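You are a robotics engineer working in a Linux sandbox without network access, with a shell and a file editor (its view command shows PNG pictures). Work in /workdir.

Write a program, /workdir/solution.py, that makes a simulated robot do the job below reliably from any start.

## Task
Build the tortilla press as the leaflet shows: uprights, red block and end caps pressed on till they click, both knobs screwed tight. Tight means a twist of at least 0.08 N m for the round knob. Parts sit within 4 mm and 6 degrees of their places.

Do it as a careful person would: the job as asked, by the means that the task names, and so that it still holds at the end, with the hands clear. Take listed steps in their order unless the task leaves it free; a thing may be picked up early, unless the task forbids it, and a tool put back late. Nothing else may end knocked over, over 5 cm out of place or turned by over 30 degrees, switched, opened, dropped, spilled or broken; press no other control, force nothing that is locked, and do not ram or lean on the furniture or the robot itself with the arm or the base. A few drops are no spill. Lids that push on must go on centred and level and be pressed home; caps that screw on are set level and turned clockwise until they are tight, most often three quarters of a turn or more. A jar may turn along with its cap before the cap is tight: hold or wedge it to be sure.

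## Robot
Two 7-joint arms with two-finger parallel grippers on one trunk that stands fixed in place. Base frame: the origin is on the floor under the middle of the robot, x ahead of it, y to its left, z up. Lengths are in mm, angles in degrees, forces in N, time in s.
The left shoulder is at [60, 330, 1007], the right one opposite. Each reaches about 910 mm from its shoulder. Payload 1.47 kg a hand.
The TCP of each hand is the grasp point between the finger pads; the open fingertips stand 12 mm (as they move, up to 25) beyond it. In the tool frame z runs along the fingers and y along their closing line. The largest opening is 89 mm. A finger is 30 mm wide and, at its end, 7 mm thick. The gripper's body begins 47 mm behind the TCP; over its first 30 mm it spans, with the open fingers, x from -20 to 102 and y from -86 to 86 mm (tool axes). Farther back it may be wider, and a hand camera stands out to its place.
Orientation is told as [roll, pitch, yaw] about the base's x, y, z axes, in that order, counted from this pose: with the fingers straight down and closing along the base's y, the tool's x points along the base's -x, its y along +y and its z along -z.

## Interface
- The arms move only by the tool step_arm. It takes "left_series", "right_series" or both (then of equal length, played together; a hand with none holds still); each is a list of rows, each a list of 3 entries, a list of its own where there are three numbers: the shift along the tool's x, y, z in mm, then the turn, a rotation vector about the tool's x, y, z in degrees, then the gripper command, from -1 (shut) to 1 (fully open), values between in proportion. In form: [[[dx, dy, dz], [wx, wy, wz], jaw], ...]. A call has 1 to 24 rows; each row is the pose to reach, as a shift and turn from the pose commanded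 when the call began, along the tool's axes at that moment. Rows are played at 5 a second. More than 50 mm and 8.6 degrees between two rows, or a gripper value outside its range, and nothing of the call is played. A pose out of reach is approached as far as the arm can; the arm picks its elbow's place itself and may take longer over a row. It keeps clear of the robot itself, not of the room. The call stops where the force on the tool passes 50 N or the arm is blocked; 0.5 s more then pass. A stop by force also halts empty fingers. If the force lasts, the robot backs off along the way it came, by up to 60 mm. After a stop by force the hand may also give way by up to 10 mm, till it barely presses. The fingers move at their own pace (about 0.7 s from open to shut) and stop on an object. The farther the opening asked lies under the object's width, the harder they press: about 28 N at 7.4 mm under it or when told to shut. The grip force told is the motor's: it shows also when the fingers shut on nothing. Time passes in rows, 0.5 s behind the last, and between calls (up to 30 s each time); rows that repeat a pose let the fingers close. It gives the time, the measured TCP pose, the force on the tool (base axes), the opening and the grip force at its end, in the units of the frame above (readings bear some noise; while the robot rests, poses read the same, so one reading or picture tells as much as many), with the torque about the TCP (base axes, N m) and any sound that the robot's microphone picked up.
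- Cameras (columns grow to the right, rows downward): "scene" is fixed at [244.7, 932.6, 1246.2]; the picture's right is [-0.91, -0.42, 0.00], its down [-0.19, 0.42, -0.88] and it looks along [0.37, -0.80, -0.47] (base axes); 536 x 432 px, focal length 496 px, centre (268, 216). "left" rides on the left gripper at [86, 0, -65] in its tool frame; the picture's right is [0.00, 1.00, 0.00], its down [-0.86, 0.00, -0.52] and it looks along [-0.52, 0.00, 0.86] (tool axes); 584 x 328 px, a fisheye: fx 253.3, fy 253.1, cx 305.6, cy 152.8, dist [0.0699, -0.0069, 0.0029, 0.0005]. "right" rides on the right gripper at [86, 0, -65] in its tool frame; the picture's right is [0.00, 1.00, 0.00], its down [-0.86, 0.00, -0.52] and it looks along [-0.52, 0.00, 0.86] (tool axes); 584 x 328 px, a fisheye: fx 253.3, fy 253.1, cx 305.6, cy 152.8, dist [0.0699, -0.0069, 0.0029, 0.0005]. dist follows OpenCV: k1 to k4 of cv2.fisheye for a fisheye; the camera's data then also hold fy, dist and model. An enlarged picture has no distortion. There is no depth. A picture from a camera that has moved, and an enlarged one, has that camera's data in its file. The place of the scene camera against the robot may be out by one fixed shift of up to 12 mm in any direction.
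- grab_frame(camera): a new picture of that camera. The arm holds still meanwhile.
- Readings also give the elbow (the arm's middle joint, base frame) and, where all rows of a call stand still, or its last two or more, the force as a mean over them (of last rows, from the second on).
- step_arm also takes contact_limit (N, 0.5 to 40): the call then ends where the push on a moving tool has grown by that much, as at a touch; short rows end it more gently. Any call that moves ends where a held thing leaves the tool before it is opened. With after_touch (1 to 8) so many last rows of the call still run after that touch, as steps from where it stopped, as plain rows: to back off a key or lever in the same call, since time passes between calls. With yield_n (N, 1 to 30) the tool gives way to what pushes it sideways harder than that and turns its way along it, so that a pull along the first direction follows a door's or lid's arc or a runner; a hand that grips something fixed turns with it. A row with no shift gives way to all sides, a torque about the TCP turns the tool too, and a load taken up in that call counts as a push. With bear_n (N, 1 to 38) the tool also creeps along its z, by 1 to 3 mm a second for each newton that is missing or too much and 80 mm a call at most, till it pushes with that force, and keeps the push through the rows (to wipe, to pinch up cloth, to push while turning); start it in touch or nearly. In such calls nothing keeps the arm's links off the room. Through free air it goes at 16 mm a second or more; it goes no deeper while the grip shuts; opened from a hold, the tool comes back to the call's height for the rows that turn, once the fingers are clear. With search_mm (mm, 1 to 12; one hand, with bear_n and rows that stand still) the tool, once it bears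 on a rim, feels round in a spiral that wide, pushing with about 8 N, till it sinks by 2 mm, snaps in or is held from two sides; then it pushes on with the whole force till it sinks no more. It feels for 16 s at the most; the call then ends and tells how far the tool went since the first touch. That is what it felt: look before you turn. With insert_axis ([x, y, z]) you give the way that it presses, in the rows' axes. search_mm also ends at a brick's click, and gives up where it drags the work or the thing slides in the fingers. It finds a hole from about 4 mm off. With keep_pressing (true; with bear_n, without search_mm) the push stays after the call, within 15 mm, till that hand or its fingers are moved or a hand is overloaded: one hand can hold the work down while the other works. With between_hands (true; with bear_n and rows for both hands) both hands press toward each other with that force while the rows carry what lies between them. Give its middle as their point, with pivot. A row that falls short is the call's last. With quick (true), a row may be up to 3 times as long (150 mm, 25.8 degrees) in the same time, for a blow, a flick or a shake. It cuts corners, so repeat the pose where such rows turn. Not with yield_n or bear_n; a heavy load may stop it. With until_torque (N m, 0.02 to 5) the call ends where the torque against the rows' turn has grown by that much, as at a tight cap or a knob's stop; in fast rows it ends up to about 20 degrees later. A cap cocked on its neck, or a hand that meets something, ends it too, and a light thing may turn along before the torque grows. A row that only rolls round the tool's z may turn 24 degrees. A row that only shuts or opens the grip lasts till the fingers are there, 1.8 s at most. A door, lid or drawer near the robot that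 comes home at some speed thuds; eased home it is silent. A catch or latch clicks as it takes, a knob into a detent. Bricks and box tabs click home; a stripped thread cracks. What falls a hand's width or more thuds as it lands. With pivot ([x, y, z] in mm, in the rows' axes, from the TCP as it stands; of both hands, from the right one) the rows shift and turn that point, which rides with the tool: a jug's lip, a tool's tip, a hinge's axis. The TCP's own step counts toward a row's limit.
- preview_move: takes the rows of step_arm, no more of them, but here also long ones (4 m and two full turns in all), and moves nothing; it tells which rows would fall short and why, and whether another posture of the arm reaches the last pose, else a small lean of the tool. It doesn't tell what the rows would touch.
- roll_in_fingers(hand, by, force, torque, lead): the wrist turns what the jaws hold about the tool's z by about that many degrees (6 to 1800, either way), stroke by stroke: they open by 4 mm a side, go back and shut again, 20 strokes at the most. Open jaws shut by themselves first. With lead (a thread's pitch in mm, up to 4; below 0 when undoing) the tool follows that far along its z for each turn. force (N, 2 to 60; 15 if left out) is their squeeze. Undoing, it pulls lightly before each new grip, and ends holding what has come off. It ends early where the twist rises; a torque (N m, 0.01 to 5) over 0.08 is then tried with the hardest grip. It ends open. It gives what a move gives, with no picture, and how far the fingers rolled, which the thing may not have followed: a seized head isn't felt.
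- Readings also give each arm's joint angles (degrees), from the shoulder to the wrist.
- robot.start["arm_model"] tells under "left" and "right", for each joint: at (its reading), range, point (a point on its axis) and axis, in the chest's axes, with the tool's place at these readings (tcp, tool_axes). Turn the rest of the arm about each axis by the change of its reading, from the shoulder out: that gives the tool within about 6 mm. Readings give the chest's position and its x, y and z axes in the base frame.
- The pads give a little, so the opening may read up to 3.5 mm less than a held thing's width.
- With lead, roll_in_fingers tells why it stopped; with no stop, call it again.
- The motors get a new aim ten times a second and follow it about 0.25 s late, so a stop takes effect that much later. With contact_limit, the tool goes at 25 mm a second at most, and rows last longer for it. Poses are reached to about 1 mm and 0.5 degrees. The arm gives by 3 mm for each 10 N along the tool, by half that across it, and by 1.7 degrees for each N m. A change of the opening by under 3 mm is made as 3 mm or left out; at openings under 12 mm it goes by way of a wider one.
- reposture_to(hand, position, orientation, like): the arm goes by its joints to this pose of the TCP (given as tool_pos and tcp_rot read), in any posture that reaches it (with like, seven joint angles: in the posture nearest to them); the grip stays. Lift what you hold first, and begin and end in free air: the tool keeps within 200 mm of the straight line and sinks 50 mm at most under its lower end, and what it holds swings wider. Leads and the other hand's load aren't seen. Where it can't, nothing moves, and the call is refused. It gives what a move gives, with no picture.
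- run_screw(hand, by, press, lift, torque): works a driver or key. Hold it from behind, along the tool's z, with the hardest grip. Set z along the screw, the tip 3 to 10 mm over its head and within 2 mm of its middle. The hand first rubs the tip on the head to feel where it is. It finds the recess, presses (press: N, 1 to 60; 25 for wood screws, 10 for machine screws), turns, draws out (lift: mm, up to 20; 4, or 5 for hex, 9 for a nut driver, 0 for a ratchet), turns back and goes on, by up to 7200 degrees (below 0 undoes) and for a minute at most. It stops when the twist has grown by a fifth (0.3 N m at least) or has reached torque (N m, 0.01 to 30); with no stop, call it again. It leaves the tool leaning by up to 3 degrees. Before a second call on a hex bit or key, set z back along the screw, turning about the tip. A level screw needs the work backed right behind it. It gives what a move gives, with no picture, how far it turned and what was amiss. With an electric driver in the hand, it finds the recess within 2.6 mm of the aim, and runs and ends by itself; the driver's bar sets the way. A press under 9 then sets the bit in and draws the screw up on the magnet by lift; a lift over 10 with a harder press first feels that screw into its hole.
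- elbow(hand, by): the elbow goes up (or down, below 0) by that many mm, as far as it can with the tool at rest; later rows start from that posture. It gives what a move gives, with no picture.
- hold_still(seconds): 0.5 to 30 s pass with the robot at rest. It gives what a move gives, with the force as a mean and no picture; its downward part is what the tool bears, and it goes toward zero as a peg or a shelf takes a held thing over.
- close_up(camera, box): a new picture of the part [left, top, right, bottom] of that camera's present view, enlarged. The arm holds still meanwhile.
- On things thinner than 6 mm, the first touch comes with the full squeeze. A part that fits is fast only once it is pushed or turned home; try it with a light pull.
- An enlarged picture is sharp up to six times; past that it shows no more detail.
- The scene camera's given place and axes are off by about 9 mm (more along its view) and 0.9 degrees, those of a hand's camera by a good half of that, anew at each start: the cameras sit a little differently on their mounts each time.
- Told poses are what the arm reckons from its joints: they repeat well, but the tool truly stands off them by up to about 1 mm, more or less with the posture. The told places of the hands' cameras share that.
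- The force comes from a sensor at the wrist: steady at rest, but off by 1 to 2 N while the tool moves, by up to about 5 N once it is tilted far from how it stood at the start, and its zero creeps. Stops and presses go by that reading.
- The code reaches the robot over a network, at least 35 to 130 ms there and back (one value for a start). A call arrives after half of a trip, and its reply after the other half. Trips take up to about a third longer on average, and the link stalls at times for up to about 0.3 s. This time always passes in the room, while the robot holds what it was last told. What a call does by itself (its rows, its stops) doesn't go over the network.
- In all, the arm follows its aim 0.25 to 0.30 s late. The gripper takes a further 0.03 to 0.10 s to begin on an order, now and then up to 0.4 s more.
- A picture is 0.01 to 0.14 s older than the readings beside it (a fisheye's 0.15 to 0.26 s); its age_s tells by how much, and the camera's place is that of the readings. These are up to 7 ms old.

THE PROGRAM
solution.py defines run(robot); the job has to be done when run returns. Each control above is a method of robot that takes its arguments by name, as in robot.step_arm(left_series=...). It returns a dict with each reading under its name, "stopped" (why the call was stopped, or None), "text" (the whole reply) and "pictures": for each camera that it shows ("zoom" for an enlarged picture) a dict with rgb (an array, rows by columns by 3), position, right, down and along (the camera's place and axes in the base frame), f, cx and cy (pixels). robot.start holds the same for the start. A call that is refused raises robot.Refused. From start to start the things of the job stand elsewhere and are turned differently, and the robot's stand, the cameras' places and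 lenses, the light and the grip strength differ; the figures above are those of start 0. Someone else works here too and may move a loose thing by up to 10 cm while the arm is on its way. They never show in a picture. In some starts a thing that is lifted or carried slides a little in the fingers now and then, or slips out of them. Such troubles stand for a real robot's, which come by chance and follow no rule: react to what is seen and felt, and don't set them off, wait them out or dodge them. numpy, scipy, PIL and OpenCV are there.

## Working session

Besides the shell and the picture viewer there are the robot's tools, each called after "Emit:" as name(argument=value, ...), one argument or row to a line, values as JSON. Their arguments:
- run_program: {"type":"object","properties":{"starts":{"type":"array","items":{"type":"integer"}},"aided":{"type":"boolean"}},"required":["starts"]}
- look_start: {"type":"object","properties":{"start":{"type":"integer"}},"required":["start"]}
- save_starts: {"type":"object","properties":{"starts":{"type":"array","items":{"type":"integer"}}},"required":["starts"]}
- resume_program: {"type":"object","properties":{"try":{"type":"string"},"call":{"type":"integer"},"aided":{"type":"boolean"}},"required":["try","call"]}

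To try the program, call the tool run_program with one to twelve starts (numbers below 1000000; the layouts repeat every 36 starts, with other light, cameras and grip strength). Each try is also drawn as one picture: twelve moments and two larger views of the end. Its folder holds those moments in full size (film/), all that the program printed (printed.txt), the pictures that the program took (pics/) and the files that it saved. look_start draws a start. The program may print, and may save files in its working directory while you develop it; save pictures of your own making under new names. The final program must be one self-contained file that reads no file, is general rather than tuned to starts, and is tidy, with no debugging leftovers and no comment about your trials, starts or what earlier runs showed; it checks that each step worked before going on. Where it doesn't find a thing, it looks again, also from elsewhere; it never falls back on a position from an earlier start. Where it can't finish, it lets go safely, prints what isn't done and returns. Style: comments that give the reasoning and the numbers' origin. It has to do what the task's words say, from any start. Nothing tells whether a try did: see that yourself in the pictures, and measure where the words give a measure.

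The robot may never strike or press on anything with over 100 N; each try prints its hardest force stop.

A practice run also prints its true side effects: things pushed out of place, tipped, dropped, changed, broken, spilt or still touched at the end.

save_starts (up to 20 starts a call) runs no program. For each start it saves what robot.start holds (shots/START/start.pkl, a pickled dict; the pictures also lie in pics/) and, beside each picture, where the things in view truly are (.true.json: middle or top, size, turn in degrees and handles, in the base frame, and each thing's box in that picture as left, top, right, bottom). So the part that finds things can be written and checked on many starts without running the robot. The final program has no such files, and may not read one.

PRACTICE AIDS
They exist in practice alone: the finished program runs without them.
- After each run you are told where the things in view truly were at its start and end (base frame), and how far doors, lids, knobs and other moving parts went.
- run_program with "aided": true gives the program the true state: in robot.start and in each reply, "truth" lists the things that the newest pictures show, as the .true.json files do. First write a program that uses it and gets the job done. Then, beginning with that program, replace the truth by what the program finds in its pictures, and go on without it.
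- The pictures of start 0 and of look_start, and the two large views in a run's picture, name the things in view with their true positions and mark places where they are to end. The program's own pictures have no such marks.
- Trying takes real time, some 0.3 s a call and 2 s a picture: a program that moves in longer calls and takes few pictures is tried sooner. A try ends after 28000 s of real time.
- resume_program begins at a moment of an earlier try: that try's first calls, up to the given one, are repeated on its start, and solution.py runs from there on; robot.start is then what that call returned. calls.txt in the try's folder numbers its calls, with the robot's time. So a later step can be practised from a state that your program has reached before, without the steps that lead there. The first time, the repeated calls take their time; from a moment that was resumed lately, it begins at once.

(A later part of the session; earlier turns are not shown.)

```bash
cd /workdir; cat src/k_job.py
```

```text
# ----------------------------------------------------------------------------
# The steps of the leaflet
# ----------------------------------------------------------------------------
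class Builder(Hands):
    def started(self, shape, seat):
        """A loose part of this shape that an earlier attempt has left on its way into the seat, or None."""
        if len(self.free) == 2:
            self.make_sure(shape)
            for thing in self.bench.loose(shape):
                if engaged(shape, inv(self.bench.press) @ thing.T, [seat]):
                    return thing
        return None

    def fetch(self, shape, hosts, seat, way, lean_limit, tip, radius):
        """Takes a part and lines it up before its seat on the hosts. way: how it goes in, in the press frame;
        tip: its point that leads. Returns the arm, the tool's pose at the seat, and the way's direction."""
        press = self.bench.press
        holding = [arm for arm in self.arms if arm.held]
        arm = holding[0] if holding else self.take(shape, Goal(press @ seat, press[:3, :3] @ way, lean_limit, tip))
        checkpoint(self.link, self.bench, "taken " + shape.name)  # DEBUG
        tool = self.line_up(arm, hosts, seat, way, lean_limit, tip, radius)
        return arm, tool, self.bench.press[:3, :3] @ unit(way)

    def mount(self, thing, seat):
        thing.seat, thing.T = seat, self.bench.press @ seat

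    def push_on(self, shape, seat):
        """Sets an upright or the block 11 mm into its hole, lets it drop the rest of the way, and presses it home."""
        hosts = self.bench.every(PLATE) if shape is BLOCK else self.bench.frame
        seat, (foot, top) = hosts[0].seat @ seat, np.sort(shape.corners[:, 2])[[0, -1]]
        thing = self.started(shape, seat)
        if not thing:
            arm, tool, way = self.fetch(shape, hosts, shifted(seat, (ENTRY[shape] - 11) * Z), -18 * Z, 55, foot * Z, 60)
            with self.way_out(arm):
                left = self.advance(arm, tool, way, (14.5, 12.5, 8, 0), 8)
                if left > 8:
                    left = self.feel_in(arm, tool, way)
                if left > 8:
                    raise Trouble(f"the {shape.name} does not go into its hole")
            thing = self.let_go(arm)
        thing.T = self.bench.press @ seat
        self.recheck()
        self.press_down(apply(seat, top * Z))
        if self.link.clicks == self.clicks:
            raise Trouble(f"the {shape.name} did not click")
        self.mount(thing, seat)

    def lay(self, shape, seat):
        """Lays the plate or the lever between its uprights. Caught on one, it turns in the fingers at 3 N."""
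        thing = self.started(shape, seat)
        if not thing:
            arm, tool, way = self.fetch(shape, self.bench.frame, seat, -39 * Z, 16, HINGES[shape], 100)
            with self.way_out(arm):
                for aside in (0, 1.3, -1.3, 2.6, -2.6):     # the uprights leave it 1 mm to either side
                    beside = shifted(tool, aside * self.bench.press[:3, 1])
                    arm.move(shifted(beside, -37 * way), 2)
                    left = self.advance(arm, beside, way, (34, 31, 28, 16, 6, 2.5, -3), 2)
                    if left < 24:
                        break
                if left > 6:
                    raise Trouble(f"the {shape.name} does not go between the uprights")
            thing = self.let_go(arm)
        self.mount(thing, seat)
        try:
            self.straighten(thing, 0.9)
        except Trouble:
            thing.seat = None
            raise

    def straighten(self, thing, play):
        """Sees to it that the plate or the lever lies within play mm of its hinge line and 1.5 mm of the middle line.
        Between their uprights both can swing by 3 degrees."""
        bench, shape = self.bench, thing.shape
        seat, hinge = SEATS[shape][0], HINGES[shape]
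        points = np.array([hinge, hinge * (-0.6, 0, 1)])
        for tries in range(4):
            self.measure([thing], apply(seat, hinge * (0.3, 0, 1)), 135, (-90, 90))
            errors = apply(thing.seat, points) - apply(seat, points)
            log("  errors", errors)  # DEBUG
            if abs(errors[0, 0]) < play + 0.2 * tries and abs(errors[1, 1]) < 1.5 + 0.3 * tries:
                return
            plan = plan_move(bench, self.free, [thing], Goal(bench.press @ seat, 0 * Z, 31), stops=False)
            if plan is None or tries == 3:
                break
            self.grasp(plan)
            shift = apply(bench.press, apply(seat, points)) - apply(bench.press, apply(thing.seat, points))
            swing = np.degrees((errors[1, 1] - errors[0, 1]) / (points[0, 0] - points[1, 0]))
            pivot = apply(thing.T, hinge)
            tool = pose(pivot + shift[0] * (1, 1, 0), turn(Z, swing)) @ pose(-pivot) @ plan.arm.pose
            self.nudge(plan.arm, tool)
            self.let_go(plan.arm)
            self.mount(thing, seat)
        raise Trouble(f"the {shape.name} does not lie straight")

    def pin(self, shape, seat):
        """Slides a pin through two uprights and what lies between them, halfway between their holes."""
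        bench, length = self.bench, shape.corners[:, 2].max()
        host, = bench.every(PLATE if shape is LONG_PIN else LEVER)
        thing, way = self.started(shape, seat), bench.press[:3, 1]
        if self.failures and not thing:
            self.straighten(host, 0.6)
        if thing:   # it is in the first hole already, so fingertips will do
            arm = self.free[int(thing.middle[1] < 0)]
            left = (apply(bench.press @ seat, 0 * Z) - thing.T[:3, 3]) @ way
            tool = shifted(self.pusher(arm, apply(thing.T, -16 * Z), way), left * way)
        else:
            aim = shifted(seat, 0.5 * (apply(host.seat, HINGES[host.shape]) - seat[:3, 3]) * X)
            arm, tool, way = self.fetch(shape, bench.frame, aim, (length + 7) * Y, 20, length * Z, 80)
            left = length
        stops = np.r_[left + 4, left + 1.5, np.arange(left - 4, 3, -9.5), -1]
        with self.way_out(arm):
            # Pushed at one end, the whole press slides at about 4 N. More takes the other hand behind it.
            left = self.advance(arm, tool, way, stops, 3, 3)
            if left > 3:
                arm.shift(-1.5 * way, 2)
                with self.backing(arm, apply(bench.press, (seat[0, 3], 85, -9)), way) as idle:
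                    for _ in range(3):
                        if left > 3 and not thing:
                            left = self.feel_in(arm, tool, way)
                            self.ease(idle)
                        if left > 3:
                            left = self.advance(arm, tool, way, stops[stops < left - 1], 9)
            if left > 3:
                raise Trouble(f"the {shape.name} does not go through")
        if thing:
            arm.move(shifted(arm.pose, -12 * way) @ pose((0, 0, -30)))
        self.mount(thing or self.let_go(arm), seat)

    def cap(self, shape, seat):
        """Presses a cap onto the end of its pin, while the other hand backs the pin's head."""
        bench = self.bench
        pin = min(bench.every(LONG_PIN, SHORT_PIN), key=lambda pin: gap(pin.seat, seat)[0])
        thing, way = self.started(CAP, seat), -bench.press[:3, 1]
        if thing:   # it hangs on the pin already, so fingertips will do
            arm = self.arms[int(thing.middle[1] < 0)]
            tool = self.pusher(arm, apply(thing.T, 18 * Z), way)
            stops = (8, -3)
        else:
            arm, tool, way = self.fetch(CAP, bench.frame, seat, -19 * Y, 20, 0 * Z, 45)
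            stops = (16, 13.5, 9, 4, -2)
        with self.way_out(arm), self.backing(arm, apply(pin.T, -16 * Z), way) as idle:
            checkpoint(self.link, self.bench, "backed")  # DEBUG
            left = self.advance(arm, tool, way, stops, 4)
            if left > 10 and not thing:
                left = self.feel_in(arm, tool, way)
            if left > 10:
                raise Trouble("the cap does not go onto its pin")
            self.squeeze(way, idle)
        if thing:
            arm.move(shifted(arm.pose, -12 * way) @ pose((0, 0, -30)))
        thing = thing or self.let_go(arm)
        if self.link.clicks == self.clicks:
            raise Trouble("the cap did not click")
        self.mount(thing, seat)

    def find_studs(self):
        """Measures the plate and the lever. Returns the knobs' seats on them, in the press frame."""
        hosts = self.bench.every(PLATE) + self.bench.every(LEVER)
        self.measure(hosts, vec(-10, 0, 45), 150, (-90, 90))
        return [host.seat @ inv(SEATS[host.shape][0]) @ seat for host, seat in zip(hosts, SEATS[KNOB])]

    def tighten(self, knob, stud, seat):
        """Screws a knob tight, and by it draws its stud sideways to the seat."""
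        aside = (seat - stud)[1, 3]
        self.screw(knob, (self.bench.press @ stud)[2, 3], aside * self.bench.press[:3, 1])
        self.mount(knob, shifted(stud, aside * Y))

    def knob(self, shape, seat):
        """Sets a knob on its stud and screws it tight."""
        upper = int(seat[2, 3] > 50)
        host, = self.bench.every(LEVER if upper else PLATE)
        stud = self.find_studs()[upper]
        thing = self.started(KNOB, stud)
        if not thing:
            arm, tool, way = self.fetch(KNOB, [host], shifted(stud, 6 * Z), -12 * Z, 32, 0 * Z, 45)
            with self.way_out(arm):     # the stud's first 4 to 5 mm go in freely
                left = self.advance(arm, tool, way, (9, 6.5, 3, -3), 3)
                if left > 3:
                    left = self.feel_in(arm, tool, way)
                if left > 3:
                    raise Trouble("the knob does not go onto its stud")
            thing = self.let_go(arm)
            checkpoint(self.link, self.bench, "knob set")  # DEBUG
        self.tighten(thing, stud, seat)

    def square(self):
        """The plate and the lever can swing by some mm on their pins, and each may take the other along.
        So both are measured again, and drawn straight by their knobs."""
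        knobs = sorted(self.bench.every(KNOB), key=lambda knob: knob.seat[2, 3])
        for tries in range(6):
            crooked = []
            for knob, stud, seat in zip(knobs, self.find_studs(), SEATS[KNOB]):
                self.mount(knob, stud)
                log("  stud off", (stud - seat)[:3, 3])  # DEBUG
                if abs((stud - seat)[1, 3]) > 1.6 + 0.25 * tries:   # the task allows 4 mm
                    crooked.append((knob, stud, seat))
            if not crooked:
                return
            self.tighten(*crooked[0])
        raise Trouble("they keep swinging aside")

    def look_round(self):
        self.bench.things.clear()
        self.find_base()
        left, right = (self.calibrate(arm) for arm in self.arms)
        if max(gap(left, right)) > 5:
            for arm in self.arms:
                arm.mount_error = np.eye(4)
            raise Trouble("the two cameras do not agree on the base")
        self.bench.press = nudged(left, difference(right, left) / 2)
        self.bench.table = self.bench.press[2, 3] - BASE_HEIGHT
        self.survey()
        for shape in KIT:   # a part that is taken to lie elsewhere might be run into, or have another laid on it
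            with contextlib.suppress(Trouble):
                self.make_sure(shape)

    def steps(self):
        """What is to be done, in the leaflet's order: a name and a function for each step."""
        yield "finding the kit", self.look_round
        yield "setting the base straight", functools.partial(slide_base, self)
        names = {CAP: ("the short pin's cap", "the long pin's cap"), KNOB: ("the plate's knob", "the lever's knob")}
        order = ((CHEEK, self.push_on), (POST, self.push_on), (PLATE, self.lay), (LONG_PIN, self.pin), (BLOCK, self.push_on),
                 (LEVER, self.lay), (SHORT_PIN, self.pin), (CAP, self.cap), (KNOB, self.knob))
        for shape, step in order:
            usual = [f"the {which} {shape.name}" for which in ("first", "second")] if KIT[shape] > 1 else [f"the {shape.name}"]
            for name, seat in zip(names.get(shape, usual), SEATS[shape]):
                yield name, functools.partial(step, shape, seat)
        yield "setting plate and lever straight", self.square

    def attempt(self, name, step):
        """Does a step, and tells whether it worked. After a failure it looks at the press anew;
        after each three, a held part is laid down and taken again."""
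        self.watched, self.clicks = [], self.link.clicks
        for self.failures in range(9):
            try:
                self.recheck()
                for arm in self.arms:
                    if arm.held and self.failures and self.failures % 3 == 0:
                        self.lay_aside(arm)
                step()
                return True
            except Exception as trouble:    # whatever went wrong, the hands have to be looked after
                print(f"{name}: {trouble}")
                log("TROUBLE", name, trouble if isinstance(trouble, Trouble) else traceback.format_exc(limit=-3))  # DEBUG
                stop_on_trouble()  # DEBUG
                self.shoved = bool(self.bench.every(*KIT))
                for arm in self.arms:
                    arm.busy = False
        return False

    def leave(self):
        """Puts down what is still held, and takes both hands clear."""
        for arm in self.arms:
            with contextlib.suppress(Trouble):
                if arm.held:
                    self.lay_aside(arm)
            with contextlib.suppress(Trouble):
                if arm.held:    # then on whatever is under it
                    arm.shift((self.bench.table - arm.pose[2, 3]) * Z, 3, contact_limit=3)
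                    self.let_go(arm)
            with contextlib.suppress(Trouble):
                if self.bench.things:
                    park(self.bench, arm)


def run(robot):
    builder = Builder(Link(robot), Bench())
    steps = list(builder.steps())
    builder, steps = resumed(builder, steps)  # DEBUG
    while steps and builder.attempt(*steps[0]):
        checkpoint(builder.link, builder.bench, steps[0][0].replace("'", ""))  # DEBUG
        steps.pop(0)
    builder.leave()
    print("Not done: " + ", ".join(name for name, _ in steps) if steps else "The press is built.")
```

```bash
cd /workdir; for d in runs/02[5-9]_* runs/03*; do f=$d/calls_log.txt; [ -f $f ] || continue; grep "passed its limit" $f | cut -c1-150 | sed "s|^|$(basename $d) |" | while read l; do echo "$l"; done;  grep -o "passed its limit at [0-9]* N" $f | tr '\n' ';'; done
```

```text
029_start15 #604 t=1060.8 step_arm {'left_series': 21} l p=[547.0, 86.4, 1008.8] r=[3.0, -3.4, 96.3] F=[1.7, 2.4, -5.5] M=[0.26, 0.21, 0.32] o=44.0 g=27.9 q=[26,
passed its limit at 237 N;035_start23 #974 t=1526.5 step_arm {'right_series': 4, 'contact_limit': 4} r p=[674.5, -135.5, 863.2] r=[0.0, -0.4, 179.6] F=[2.1, 0.2, 0.4] M=[-0.03, 0.32, 0.0]
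passed its limit at 54 N;035_start5 #1098 t=1651.1 roll_in_fingers {'hand': 'left', 'by': 42, 'torque': 0.15, 'lead': 1} l p=[522.1, -69.1, 842.0] r=[-0.1, 0.4, 175.2] F=[-0.7, 3.0, -2.5
passed its limit at 50 N;
```

```bash
cd /workdir; sed -n 270,654p src/i_hands.py
```

```text
    def let_go(self, arm):
        thing, arm.held = arm.held, None
        thing.sure = False
        arm.grip(arm.width + RELEASE_PLAY + 1.5)
        arm.move(arm.pose @ pose((0, 0, -APPROACH)), 12)
        return thing

    def best_twin(self, arm, goal):
        """Of the poses in which the held part looks the same at its goal, the one that suits the hand."""
        twins = np.array(arm.held.shape.twins)
        slack = Goal(goal.T, goal.way_in, goal.lean_limit + 15, goal.watch)
        costs = slack.costs(self.bench, arm, arm.held, (twins @ inv(arm.in_hand))[None], [arm.width])[0]
        tools = goal.T @ twins @ inv(arm.in_hand)
        turning = [gap(T, arm.pose)[1] / 200 for T in tools]
        return twins[np.argmin(np.minimum(costs, 50 + np.minimum(arm_cost(arm, tools), 50)) + turning)]

    def put_down(self, arm, goal):
        T = goal.T @ self.best_twin(arm, goal)
        tool = T @ inv(arm.in_hand)
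        self.go(arm, shifted(tool, 25 * Z), tool)
        if not arm.move(shifted(tool, 4 * Z), 2, contact_limit=3):
            arm.move(shifted(tool, -4 * Z), 0.7, contact_limit=2.5)
        log("  put down", difference(arm.pose, tool), arm.force)  # DEBUG
        self.let_go(arm).T = T

    def lay_aside(self, arm):
        """Puts the held part down on a free spot, whichever way up suits the hand. Large parts,
        and those that have to be taken just as they lay on their board, go back where they came from."""
        if arm.held.shape in (PLATE, LEVER, LONG_PIN, SHORT_PIN, CAP) and not engaged(arm.held.shape, inv(self.bench.press) @ arm.taken_from):
            return self.put_down(arm, Goal(arm.taken_from))
        tools = (np.array(arm.held.shape.twins) @ inv(arm.in_hand))[None]
        places = [Goal(place.T, lean_limit=LEAN_LIMIT + 10) for place in stopovers(self.bench, arm.held)]
        self.put_down(arm, min(places, key=lambda place: place.costs(self.bench, arm, arm.held, tools, [arm.width]).min()))

    def shove(self, arm, thing, tool, shift, T):
        """Pushes a thing along with shut fingertips. It weighs under 1 N, so 4 N mean that something is in the way."""
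        arm.asked_opening, thing.sure = 0, False
        log("push", thing.shape.name, pp(tool), shift, pp(thing.T), pp(T))  # DEBUG
        self.go(arm, shifted(tool, 25 * Z), shifted(tool, shift))
        if not arm.move(tool, 3, contact_limit=4) and not arm.shift(shift, 4, contact_limit=4):
            thing.T = T
        log("  pushed", difference(arm.pose, shifted(tool, shift)))  # DEBUG
        arm.follow([shifted(arm.pose, up * Z - 4 * unit(shift)) for up in (2, 15, 40)])

    def take(self, shape, goal):
        """Gets a part of this shape into a hand, so that it can go to the goal. Returns the arm."""
        shun = []
        for tries in range(12):
            self.make_sure(shape)
            things = self.bench.loose(shape)
            plan = plan_move(self.bench, self.arms, things, goal, shun)
            # Where a push does not bring a part into reach, or nearly, a skewed grip has the first try.
            outlook, push = (np.inf, None) if plan or tries > 8 else plan_push(self.bench, self.arms, things)
            if plan is None and outlook > 103:
                plan = plan_move(self.bench, self.arms, things, goal, shun, skews=SKEWS)
            if plan is None and push:
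                self.shove(*push)
                continue
            if plan is None:
                for thing in things:
                    self.bench.dismiss(thing)
                raise Trouble(f"no hand can take the {shape.name}")
            log("plan", shape.name, plan.arm.side, plan.cost, pp(plan.thing.T @ plan.tool), plan.opening, plan.goal is goal or pp(plan.goal.T))  # DEBUG
            try:
                self.grasp(plan)
                plan.arm.follow([shifted(plan.arm.pose, up * Z) for up in (6, 12, 24, 45)])
                if plan.goal is goal:
                    return plan.arm
                self.put_down(plan.arm, plan.goal)
            except Trouble as trouble:
                log("TROUBLE", trouble)  # DEBUG
                if plan.arm.held:
                    raise
                shun.append(plan.thing.T @ plan.tool)
            plan.thing.sure = False
        raise Trouble(f"the {shape.name} cannot be taken as needed")

    def held_body(self, arm, slide=(0, 0, 0)):
        """The held part as a body. It can slide along the pads and turn on them: x, z and the angle."""
        pads = pose((0, 0, tip_reach(arm.width) - 8))
        T = arm.pose @ pads @ pose((slide[0], 0, slide[1]), turn(Y, slide[2]))
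        return Body([(arm.held.shape, inv(pads) @ arm.in_hand)], T, (2, 0.5, 2, 0.6, 3, 0.6),
                    self.bench.screens([arm.held], T[:3, 3]), T[:3, :3])

    def watch(self, arm, hosts, tool, spot, radius):
        """Takes the other hand to where its camera best adds to what this hand's own will see of the held part
        and the hosts, with the tool at a pose. Sides that have been tried for this seat count less.
        Tells whether there was such a place."""
        bodies = [self.held_body(arm), self.group(hosts, (1, 1, 1, 1, 1, 1))]
        bodies[0].T = tool @ inv(arm.pose) @ bodies[0].T
        bodies[1].screens = self.bench.screens(hosts + [arm.held], spot) + [(arm.held.shape, tool @ arm.in_hand)]

        def knowledge(eye, whole):
            hand = (hand_shape(arm.width, whole), tool)
            return np.linalg.inv(sum(body.doubt(eye, hand, spot, radius) for body in bodies))

        own, options = np.eye(6) / 9 + knowledge(apply(tool, CAMERA_MOUNT[:3, 3]), False), []
        distance = 200 + radius
        for bearing, slant in itertools.product(range(0, 360, 20), (50, 68)):
            cost, T = self.viewpoint(arm.other, spot, distance, bearing, slant)
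            if cost < 16:
                doubt = np.diag(np.linalg.inv(own + knowledge(apply(T, CAMERA_MOUNT[:3, 3]), True)))
                error = np.sqrt(doubt[:3].sum() + 0.15 * doubt[3:].sum())
                tried = sum(np.linalg.norm(T[:3, 3] - place) < 110 for place in self.watched)
                options.append((error + 0.03 * cost + 0.3 * tried, T))
        arm.other.asked_opening = FULL_OPENING
        for cost, T in sorted(options, key=lambda option: option[0])[:8:2]:
            log("  watch", cost, pp(T), np.sqrt(np.diag(np.linalg.inv(own))))  # DEBUG
            self.watched.append(T[:3, 3])
            with contextlib.suppress(Trouble):
                self.go(arm.other, T)
                return True
        log("  no watch")  # DEBUG
        return False

    def compare(self, arm, hosts, spot, radius, gripped, watched):
        """Measures the held part and the hosts together, in pictures from both hands that show both, so that the
        errors of cameras and arms cancel. gripped: how the part sat at first. Returns the hosts' press frame."""
        bench, shape = self.bench, arm.held.shape
        aside, own = [arm.other.look(spot, radius)] if watched else [], [arm.look(spot, radius)]
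        arm.in_hand = gripped
        tries = [self.held_body(arm, slide) for slide in itertools.product((0, -7, 7), (0, 7), (0, -12, 12))]
        for body in tries:
            fit_all([body], aside or own, (6, 3, 1.5))
        slid, part = max(tries, key=lambda body: body.score), self.held_body(arm)
        log("  slid", tries[0].score, slid.score, difference(slid.T, part.T))  # DEBUG
        part.T = tries[0].T
        if slid.score > tries[0].score + 0.08:
            part.T = part.start = slid.T
        host = self.group(hosts, (1.2, 1.2, 1.2, 0.2, 0.2, 0.4) if hosts == bench.frame else (2, 2, 1.2, 0.5, 0.5, 2))
        moves = fit_all([part, host], aside + own, (5, 2.5, 1.2), each_shaky(aside, 1.3))
        in_hand = inv(arm.pose) @ part.T @ part.members[0][1]
        log("  compare", difference(in_hand, gripped), part.score, "host", difference(host.T, host.start), host.score, "cam", [difference(T, np.eye(4)) for T in moves])  # DEBUG
        overlay("compare " + shape.name, aside + own, [(s, body.T @ p) for body in (part, host) for s, p in body.members])  # DEBUG
        if host.score < 0.35:
            raise Trouble("the press is not where it was")
        if part.score < 0.35:
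            raise Trouble(f"the {shape.name} does not sit in the fingers as it should")
        arm.in_hand, arm.held.T = in_hand, arm.pose @ in_hand
        return host.T

    def line_up(self, arm, hosts, seat, way, lean_limit, tip, radius):
        """Brings the held part to the start of its way in. Returns the tool's pose for the part at its seat."""
        frame, gripped = self.bench.press, arm.in_hand
        seat = seat @ self.best_twin(arm, Goal(frame @ seat, frame[:3, :3] @ way, lean_limit, tip))
        spot = apply(frame, apply(seat, tip) - way + 4 * unit(way))

        def tool(back=0):
            return frame @ shifted(seat, -back * way) @ inv(arm.in_hand)

        # It is first checked from 45 mm higher, where neither a slide nor a moved press does harm.
        self.go(arm, arm.within_reach(shifted(tool(1), 45 * Z)), tool())
        arm.busy = True
        try:
            watched = self.watch(arm, hosts, tool(1), spot, radius)
            frame = self.compare(arm, hosts, spot + 25 * Z, radius + 25, gripped, watched)
            for _ in range(3):
                before = tool()
                travel(self.bench, arm, tool(1), tool())
                frame = self.compare(arm, hosts, spot, radius, gripped, watched)
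                if max(gap(tool(), before)) < 2:
                    break
        finally:    # the hand that came last leaves first
            park(self.bench, arm.other)
            arm.busy = False
        return tool()

    def advance(self, arm, tool, way, stops, limit, jolt=0):
        """Goes toward a tool pose along a unit vector, halting so many mm short of it, till the push has grown by
        limit, or by jolt more while it moves. The arm is off by about 0.5 mm anew after each move,
        so only half of each error is put right. Returns how many mm are left."""
        idle = arm.force
        for short in stops:
            error = difference(arm.pose, tool)
            error[:3] -= (error[:3] @ way) * way
            # While the tool moves, the sensor is off by up to 2 N.
            stopped = arm.move(nudged(shifted(tool, -short * way), error / 2), 1.2, contact_limit=max(limit + jolt, 3))
            log("   advance", short, inv(pose(rotation=self.bench.press[:3, :3]))[:3, :3] @ difference(arm.pose, tool)[:3], difference(arm.pose, tool)[3:], arm.force - idle, bool(stopped))  # DEBUG
            if stopped or (idle - arm.force) @ way > limit:
                break
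            if np.linalg.norm(np.cross(arm.pose[:3, 3] - tool[:3, 3], way)) > 3:
                raise Trouble(f"the {arm.side} arm cannot keep to its line")
        return (tool[:3, 3] - arm.pose[:3, 3]) @ way

    def feel_in(self, arm, tool, way):
        """Gets the held part off the rim on which it has landed. A steady push mostly does it; else it feels round
        for the hole, which may drag the press by some mm. Returns how many mm are left."""
        start = arm.pose
        for search in ({}, {"search_mm": 3}):
            if (arm.pose - start)[:3, 3] @ way < 2.5:
                arm.stay(2, bear_n=9, insert_axis=(arm.pose[:3, :3].T @ way).tolist(), **search)
                log("   feel in", search, self.link.last["stopped"], difference(arm.pose, tool), arm.force)  # DEBUG
                self.shoved |= bool(search)
                arm.check_hold()
        return (tool[:3, 3] - arm.pose[:3, 3]) @ way

    @contextlib.contextmanager
    def way_out(self, arm):
        """If what is done in here goes wrong, the hand goes back the way it came.
        A part that sticks is left where it is, or it would drag the press along."""
        start, idle = arm.pose, arm.force
        try:
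            yield
        except Trouble:
            self.ease({arm: idle})
            back = unit((start - arm.pose)[:3, 3])
            for T in line_poses(arm.pose, start, 9):
                arm.move(T, 4)
                if arm.held and (idle - arm.force) @ back > 3 + 5 * back[2]:
                    self.ease({arm: idle})
                    self.let_go(arm)
                    break
            raise

    def step(self, hands, shifts):
        """Shifts the hands together. The second row lets the forces settle."""
        self.link.call("step_arm", **{hand.side + "_series": hand.rows([shifted(hand.pose, shift)] * 2)
                                      for hand, shift in zip(hands, shifts)})

    def ease(self, idle):
        """Takes the load off the hands; idle holds the force that each reads when free.
        Two hands have to ease off together, or the one would shove the press."""
        for _ in range(8):
            forces = np.array([hand.force - free for hand, free in idle.items()])
            if np.linalg.norm(forces, axis=1).max() > 3:
                self.step(idle, 1.3 * SIDE_GIVE * forces)
                log("   ease", [hand.force - free for hand, free in idle.items()])  # DEBUG

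    def press_down(self, top):
        """Presses with shut fingertips on a point of the press, given in its frame, till there is a click."""
        bench = self.bench
        tools = np.array([bench.press @ pose(top + tip_reach(0) * Z, hand_rotation(twist)) for twist in (0, 180)])
        costs = [np.minimum(arm_cost(arm, tools), 99) + [max(gap(T, arm.pose)) / 100 for T in tools] for arm in self.arms]
        a, k = np.unravel_index(np.argmin(costs), (2, 2))
        arm, tool = self.arms[a], tools[k]
        arm.asked_opening = 0
        self.go(arm, shifted(tool, 30 * Z), tool)
        idle = {arm: arm.force}
        with self.way_out(arm):
            if self.advance(arm, tool, -Z, (14, -4), 4) < 20 and self.link.clicks == self.clicks:
                self.squeeze(-Z, idle)
        arm.shift(35 * Z)

    def pusher(self, arm, point, way):
        """Takes a hand with shut fingertips near a point, to push it along a level way. Returns the pose at the touch."""
        bench, tools, back = self.bench, [], pose((0, 0, -110))
        for twist, bearing, tilt in itertools.product(range(0, 360, 30), range(-75, 76, 15), (15, 25, 35, 45, 55)):
            R = hand_rotation(twist, tilt * np.cross(turn(Z, bearing) @ way, Z))
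            ahead = R.T @ way
            # The tips are 30 x 14 mm. A corner of them touches, or the whole of an edge that lies square to the way.
            touch = np.r_[(15, 7) * np.tanh(6 * ahead[:2]), tip_reach(0)]
            depth = np.abs(ahead[:2]) @ (15, 7) - ahead[:2] @ touch[:2]
            tools.append(pose(point - R @ touch - depth * way, R))
        tools = np.array(tools)
        near = pose(-14 * way) @ tools
        apart = np.minimum(*(bench.hand_room(arm, stack, 0, bench.things) for stack in (tools, near @ back)))
        costs = arm_cost(arm, tools) + arm_cost(arm, near @ back) / 2 + 0.3 / np.maximum(tools[:, :3, 2] @ way, 0.01)
        costs += np.where((bench.hand_room(arm, near, 0) > 8) & (apart > 5), 50 / np.maximum(apart, 1), np.inf)
        arm.asked_opening = 0
        for k in np.argsort(costs)[:30:5]:
            log("  pusher", costs[k], pp(tools[k]), apart[k])  # DEBUG
            with contextlib.suppress(Trouble):
                if np.isfinite(costs[k]):
                    # It comes along its fingers: straight above, the other arm's wrist may be in the way.
                    self.go(arm, near[k] @ back, tools[k])
                    travel(bench, arm, near[k])
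                    return tools[k]
        raise Trouble(f"the {arm.side} hand cannot get there to push")

    @contextlib.contextmanager
    def backing(self, arm, point, way):
        """Meanwhile the other hand's fingertips hold a point of the press against this hand's push along a way.
        Gives the forces that the hands read when free."""
        other, arm.busy, self.shoved = arm.other, True, True
        tool = self.pusher(other, point, -way)
        idle = {arm: arm.force, other: other.force}
        try:
            self.advance(other, tool, -way, (7, -3), 2.5)
            yield idle
        finally:
            self.ease(idle)
            other.follow([shifted(other.pose, 14 * way) @ pose((0, 0, -back)) for back in (0, 40, 80)])
            arm.busy = False

    def squeeze(self, way, idle):
        """Pushes along a way in small steps till there is a click. idle: for the hand that pushes,
        and for one that holds against it, the force that it reads when free. Under load an arm strays aside,
        which would cock the part and shove the press, so each step yields to the sideways force."""
        ways = np.array([way, -way][:len(idle)])
        for _ in range(26):
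            forces = np.array([hand.force - free for hand, free in idle.items()])
            push, *holds = pushes = -(forces * ways).sum(1)
            log("   squeeze", forces, [hand.pose[:3, 3] for hand in idle], self.link.clicks - self.clicks)  # DEBUG
            if self.link.clicks > self.clicks or push > 40:      # push fits take up to about 35 N
                break
            # Holding with 2 N more keeps a pin's head on its upright.
            lengths = vec(1.5, *(np.clip(GIVE * (push + 2 - hold) + 1.5 * (push > 3), -2, 3) for hold in holds))
            self.step(idle, lengths[:, None] * ways + np.clip(SIDE_GIVE * (forces + pushes[:, None] * ways), -1.2, 1.2))
        self.ease(idle)

    def stroke(self, arm, knob, place):
        """The longest run of tool poses at a place, clockwise 3 degrees apart, in which the parted fingers have room.
        Between the lever and the post, the plate's knob leaves them about 40 degrees."""
        tools = np.array([pose(place, hand_rotation(twist)) for twist in range(720, 0, -3)])
        free = (self.bench.hand_room(arm, tools, ROLL_OPENING + 2, [knob]) > 0) & (np.abs(arm.posture(tools)[1]) < 150)
        runs = [np.arange(k, k + np.argmin(np.r_[free[k:k + 57], False])) for k in range(120)]
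        return tools[min(runs, key=lambda run: arm_cost(arm, tools[run]).max(initial=0) - len(run) / 4)]

    def screw(self, knob, floor, shift):
        """Screws a knob down to a floor, stroke by stroke, draws it aside by shift and tightens it once more.
        Its thread takes 6 turns of 1 mm. The twist is about twice the 0.08 N m that the task asks for."""
        def place():
            return np.r_[knob.T[:2, 3], floor + KNOB_HOLD + tip_reach(30)]

        strokes = {arm: self.stroke(arm, knob, place()) for arm in self.arms}
        arm = min(self.arms, key=lambda arm: arm_cost(arm, strokes[arm]).max(initial=0) - len(strokes[arm]) / 4)
        stroke = strokes[arm]
        log("  stroke", arm.side, len(stroke), [len(s) for s in strokes.values()])  # DEBUG
        if len(stroke) < 6:
            raise Trouble("there is no room to turn the knob")
        arm.asked_opening = ROLL_OPENING
        self.go(arm, shifted(stroke[0], 42 * Z), stroke[-1])
        views = [arm.look(knob.middle, 40)]
        arm.move(shifted(stroke[0], 22 * Z))
        views.append(arm.look(knob.middle, 40))
        upright = pose(np.r_[knob.T[:2, 3], floor + 3])
        score, knob.T = fit(alone(KNOB), upright, views, (2, 2, 3, 0.3, 0.3, 0.1), (6, 3, 1.5))
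        log("  knob", score, difference(knob.T, upright))  # DEBUG
        overlay("screw", views, [(KNOB, knob.T)], 0.6)  # DEBUG
        if score < 0.45:
            raise Trouble("the knob is not on its stud")
        stroke = pose(place() - stroke[0, :3, 3]) @ stroke
        height, by, rolled, stops = np.clip(knob.T[2, 3] - floor, 0, 6), 3 * (len(stroke) - 1), 0, 0
        try:
            while stops < 2:
                if rolled > 3400 or arm.move(shifted(stroke[0], max(height - rolled / 360, 0) * Z), 6, contact_limit=8):
                    raise Trouble("the knob does not get tight")
                if stops:
                    arm.grip(0)
                    self.nudge(arm, shifted(arm.pose, shift))
                    stroke, shift, arm.asked_opening = pose(shift) @ stroke, 0 * Z, ROLL_OPENING
                reply = self.link.call("roll_in_fingers", hand=arm.side, by=by, torque=0.15, lead=1)
                rolled += max(reply["fingers rolled"], 15)
                stops = stops + 1 if "twist" in (reply["stopped"] or "") else 0
                log("   rolled", rolled, reply["stopped"], arm.force)  # DEBUG
        finally:
            arm.shift(45 * Z, 12)

    def nudge(self, arm, tool):
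        """Makes a short move exactly; each try ends up to 0.7 mm off its aim."""
        for _ in range(4):
            if np.linalg.norm((arm.pose - tool)[:2, 3]) > 0.4:
                arm.move(tool, 1, contact_limit=12)
                log("   nudge", difference(arm.pose, tool), arm.force)  # DEBUG

    def measure(self, things, spot, radius, bearings):
        """Looks at the press from the given sides of it, and measures how it stands and how the things lie on it."""
        bench = self.bench
        for lost in (False, True):
            if lost:
                self.find_press()
            views = [self.look_at(apply(bench.press, spot), radius, 120 + radius, heading(bench.press[:3, 0]) + bearing, 30)
                     for bearing in bearings]
            if self.fit_press(views):
                break
        bodies = [self.group(bench.frame, (1, 1, 1, 0.2, 0.2, 0.4))]
        for thing in things:    # each may have swung about its hinge
            hinge = pose(apply(thing.seat, HINGES[thing.shape]))
            tries = [Body([(thing.shape, inv(hinge) @ thing.seat)], bench.press @ hinge @ pose(rotation=turn(Z, yaw)),
                          (2, 1.5, 0.7, 0.4, 0.5, 1.5), bench.screens([thing], thing.middle)) for yaw in (0, -2, 2)]
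            fit_all(tries, views, (5, 2.5, 1.5))
            bodies.append(max(tries, key=lambda body: body.score))
        fit_all(bodies, views, (2.5, 1.2), each_shaky(views))
        overlay("measure", views, [(s, body.T @ p) for body in bodies for s, p in body.members])  # DEBUG
        for thing, body in zip(things, bodies[1:]):
            log("  measure", thing.shape.name, body.score, pp(inv(SEATS[thing.shape][0]) @ inv(bodies[0].T) @ body.T @ body.members[0][1]), bodies[0].score)  # DEBUG
            if body.score < 0.35:
                raise Trouble(f"the {thing.shape.name} is not where it was put")
            thing.seat = inv(bodies[0].T) @ body.T @ body.members[0][1]
        bench.press, self.shoved = bodies[0].T, False

    def recheck(self):
        if self.shoved:
            self.measure([], 0 * Z, 170, (-90,))
```

```bash
cd /workdir; grep -n "backed\|advance\|feel in\|squeeze\|pusher\|ease\|TROUBLE" runs/035_start23/log.txt | awk -F: '{print}' | grep -n -B4 -A14 "backed" | sed 's/np.float64//g; s/\([0-9]\.[0-9]\)[0-9]*/\1/g; s/  */ /g' | cut -c1-170 | head -44; ls runs/035_start23 | grep -i "ov_09[4-9]"
```

```text
146-369: advance -1.0 [-0.2 -1.4 -0.3] [0.2 0.3 0] [-5.1 -1.7 1.5] False
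147-383: pusher 2.9 [533.1 -127.2 855][136 -10.3 34.2] 60.0
148-384: advance 7 [-0.3 -6.8 -0.2] [0.1 0.2 -0.1] [0 -0.2 -0.1] False
149-385: advance -3 [-0.3 1 -0.4] [0.1 0.2 -0.1] [-2.7 0.5 -0.3] False
150:386:== checkpoint 971 backed t = 1523.0 MB 375 cpu 276 11:07
151-387: advance 16 [-0.1 16.2 0.2] [0 0 0.2] [0.1 0.1 -0.1] False
152-388: advance 13.5 [0.2 13.8 0.4] [0 -0.1 -0.4] [0.1 0.1 0] False
153-389: advance 9 [0 13.2 0.3] [0 -0.1 -0.4] [0.1 0.3 0.2] True
154-390: feel in {} None [9.4 -0.2 -0.1 0 -0.1 -0.4] [2 0 0.3]
155-391: squeeze [0 0.1 0.1 0.1 0 0] ([670.7 -135.7 862.8] [534.1 -127.4 854.6]) 0
156-392: squeeze [2.8 0.2 -0.4 0 -0.1 -0.1] ([670.2 -136 862.9] [535.5 -126.9 854.6]) 0
157-393: squeeze [4.8 0.3 -0.9 -0.1 -0.3 0.1] ([670.1 -136 863] [536.6 -126.6 854.6]) 0
158-394: squeeze [8.5 1 -1.5 -2.6 0.3 0.3] ([669 -136.2 863.6] [539.2 -127.2 854.4]) 0
159-395: squeeze [11.9 1.6 -1.3 -5.7 0.9 1.5] ([668.7 -136.4 863.8] [539.8 -128.6 854.7]) 0
160-396: squeeze [15.2 1.7 -2.5 -9.5 1.2 2.4] ([668.6 -136.5 864] [540.1 -128.9 855.2]) 0
161-397: squeeze [16.7 1.5 -2 -13.2 3.2 3.4] ([668.7 -136.6 864.1] [540.5 -129.1 855.2]) 0
162-398: squeeze [21.5 3 -2.9 -15.6 2.9 2.8] ([668.4 -136.7 864.9] [541.6 -128.8 855.4]) 1
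163-399: ease ([10.8 0.1 1] [-11 0.8 1.5])
164-400: ease ([5.9 -1 1.2] [-7.2 0.3 0.3])
--
169-405: ease ([0.9 -0.8 0.5] [-2.6 -0.4 -1.1])
170-420: pusher 3.3 [531.7 81.9 817.4][-145 0.7 -149.8] 45.5
171-422: advance 7 [0.4 -7.4 -0.6] [0.1 0 -0.3] [0 0.2 0.1] False
172-423: advance -3 [0.8 1.4 0.3] [0 0.1 -0.5] [-2.3 -0.5 0.5] False
173:424:== checkpoint 1040 backed t = 1622.4 MB 375 cpu 284 11:10
174-425: advance 16 [-0.3 16.4 -0.8] [-0.3 0.2 -0.5] [0.2 0 0.1] False
175-426: advance 13.5 [0.5 13.5 -0.4] [0 -0.4 -0.4] [0.2 0 0] False
176-427: advance 9 [-0.4 8.4 -0.5] [0.1 0.1 0] [0.2 0.1 0.1] False
177-428: advance 4 [-0.2 4.6 0.2] [0.2 0.1 0.1] [0.6 0.1 -0.2] False
178-429: advance -2 [1.2 2.9 0.3] [0.1 -0.3 -0.1] [1.7 0.1 0] True
179-430: squeeze [1.6 0.1 0 -1.9 0 0] ([670.5 74.4 825.4] [533 81.3 817.5]) 0
180-431: squeeze [3.3 0 0 -2.8 0.2 0.3] ([669.9 74.7 825.7] [532.7 80.8 817.4]) 0
181-432: squeeze [6.2 0.6 -0.1 -6 0.4 1.4] ([669.9 74.4 826.5] [533.3 80.8 817.3]) 0
182-433: squeeze [8.9 1.6 -0.3 -9.8 2 1.8] ([669.9 74.2 826.6] [534.1 80.9 817.4]) 0
183-434: squeeze [12.6 2.4 -1.2 -12.9 2.3 2.7] ([669.8 74 826.8] [534.3 80.8 817.4]) 0
184-435: squeeze [14.9 3 -2.1 -16.5 2.3 4.1] ([669.7 73.5 826.9] [534.5 80.9 817.5]) 0
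185-436: squeeze [17.3 3 -2.2 -18.3 1.9 2.7] ([669.5 73.4 827] [534.6 80.9 817.6]) 0
186-437: squeeze [18.4 3.6 -3 -20.8 1.8 3.1] ([668.7 73.9 826.8] [534.7 80.5 817.5]) 1
187-438: ease ([10 -0.3 0.3] [-13.6 -0.4 -0.7])
```

```bash
cd /workdir; grep -n -B12 -A3 "passed its limit" runs/035_start5/log.txt | sed 's/np.float64//g; s/\([0-9]\.[0-9]\)[0-9]*/\1/g; s/  */ /g' | cut -c1-170; dev/lg 035 5 32 150
```

```text
458- compare [-0.1 0.7 0.2 -0.4 -0.3 0.1] 0.8 host [-0.6 1 -0.2 1.1 -0.6 0.6] 0.6 cam ([-0.3 -2.2 -0.2 0.2 0.2 -0.1])
459- advance 9 [-0.8 0.6 9.1] [-0.5 0.7 -0.3] [0 -0.5 0.3] False
460- advance 6.5 [0 0.2 5.9] [-0.4 0 -0.3] [0.1 -0.1 0.1] False
461- advance 3 [0 0.2 3.6] [-0.4 0 -0.3] [-0.2 -0.3 0.1] False
462- advance -3 [0.1 -0.1 1.8] [-0.3 0.3 0.1] [-0.7 0 0.5] True
463-== checkpoint 1081 knob set t = 1610.0 MB 368 cpu 231 11:09
464- stroke left 15 (15 15)
465- knob 0.6 [-0.1 -0.3 3 0 -0.1 0]
466- rolled 42.0 None [-0.3 0.8 1.4]
467- rolled 84.0 None [-0.6 1.1 1.3]
468- rolled 126.0 None [-0.3 0.6 1.2]
469- rolled 168.0 None [-0.3 0.6 1.2]
470: rolled 183.0 the force on the tool passed its limit at 50 N (the readings are from after the stop); the commanded pose is now the measured one [-0.7 3 -2.5]
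471- rolled 225.0 None [0 0.9 1.5]
472- rolled 267.0 None [-0.3 0.7 1]
473- rolled 309.0 None [-0.6 1 1.4]
 rolled 840.00 None [-1.3 0.2 1.3]
 rolled 1008.00 None [-1.1 0.2 1.5]
 rolled 1176.00 None [-0.9 0 1.5]
 rolled 1344.00 None [-0.9 0.4 1.7]
 rolled 1512.00 None [-1.4 0.1 1.5]
 rolled 1680.00 None [-1 0.2 1.7]
 rolled 1848.00 None [-1 0.6 1.9]
 rolled 2016.00 None [-1.1 0.3 1.8]
 rolled 2147.00 the twist at the wrist rose to the torque asked for [-0.9 0.2 2]
 nudge [0.1 -0.2 0.2 0 -0.1 0.1] [0.1 0.6 1.5]
 rolled 2162.00 the twist at the wrist rose to the torque asked for [-0.6 0.4 1.9]
== checkpoint 1314 the levers knob t = 2372.90 MB 368 cpu 255 11:27
unwind left [28.6 17.9 -4.5 96.7 1.5 65.5 109.9] False
 press [-0.3 -0.3 0.2 0 0 0.1] 0.74 1
 measure plate 0.74 [1 1.9 1.2][0 -0.3 1.6] 0.74
 measure lever 0.80 [1.7 1.2 -0.1][-2.2 -0.1 -0.3] 0.74
 stud off [2.4 3.1 1.5]
 stud off [1.7 2.2 -0.3]
 stroke left 13 (13 13)
 knob 0.54 [0 -0.2 -3.3 0 0 0]
 rolled 15 the twist at the wrist rose to the torque asked for [-0.6 0.1 1.5]
 nudge [1.5 0.4 0 0 -0.2 -0.2] [1.7 2 1.5]
 nudge [-0.4 0.8 0.1 0 0.2 0.2] [2.3 2.7 1.1]
 nudge [-0.4 0.7 0.1 0 0.1 0.2] [-0.1 4.7 2.2]
 nudge [-0.4 0.7 0.1 0.1 0.1 0.2] [0.1 4.8 2.3]
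 rolled 30 the twist at the wrist rose to the torque asked for [-0.7 0.4 1.4]
 press [0.2 0 0.1 0 -0.1 0.1] 0.73 1
 measure plate 0.74 [1.6 -0.2 1.2][0 -0.3 -0.1] 0.73
 measure lever 0.81 [1.7 -0.2 -0.1][-2.1 -0.1 -0.3] 0.73
 stud off [1.4 -0.2 1.5]
 stud off [1.7 0.9 -0.3]
== checkpoint 1355 setting plate and lever straight t = 2444.90 MB 368 cpu 257 11:29
```

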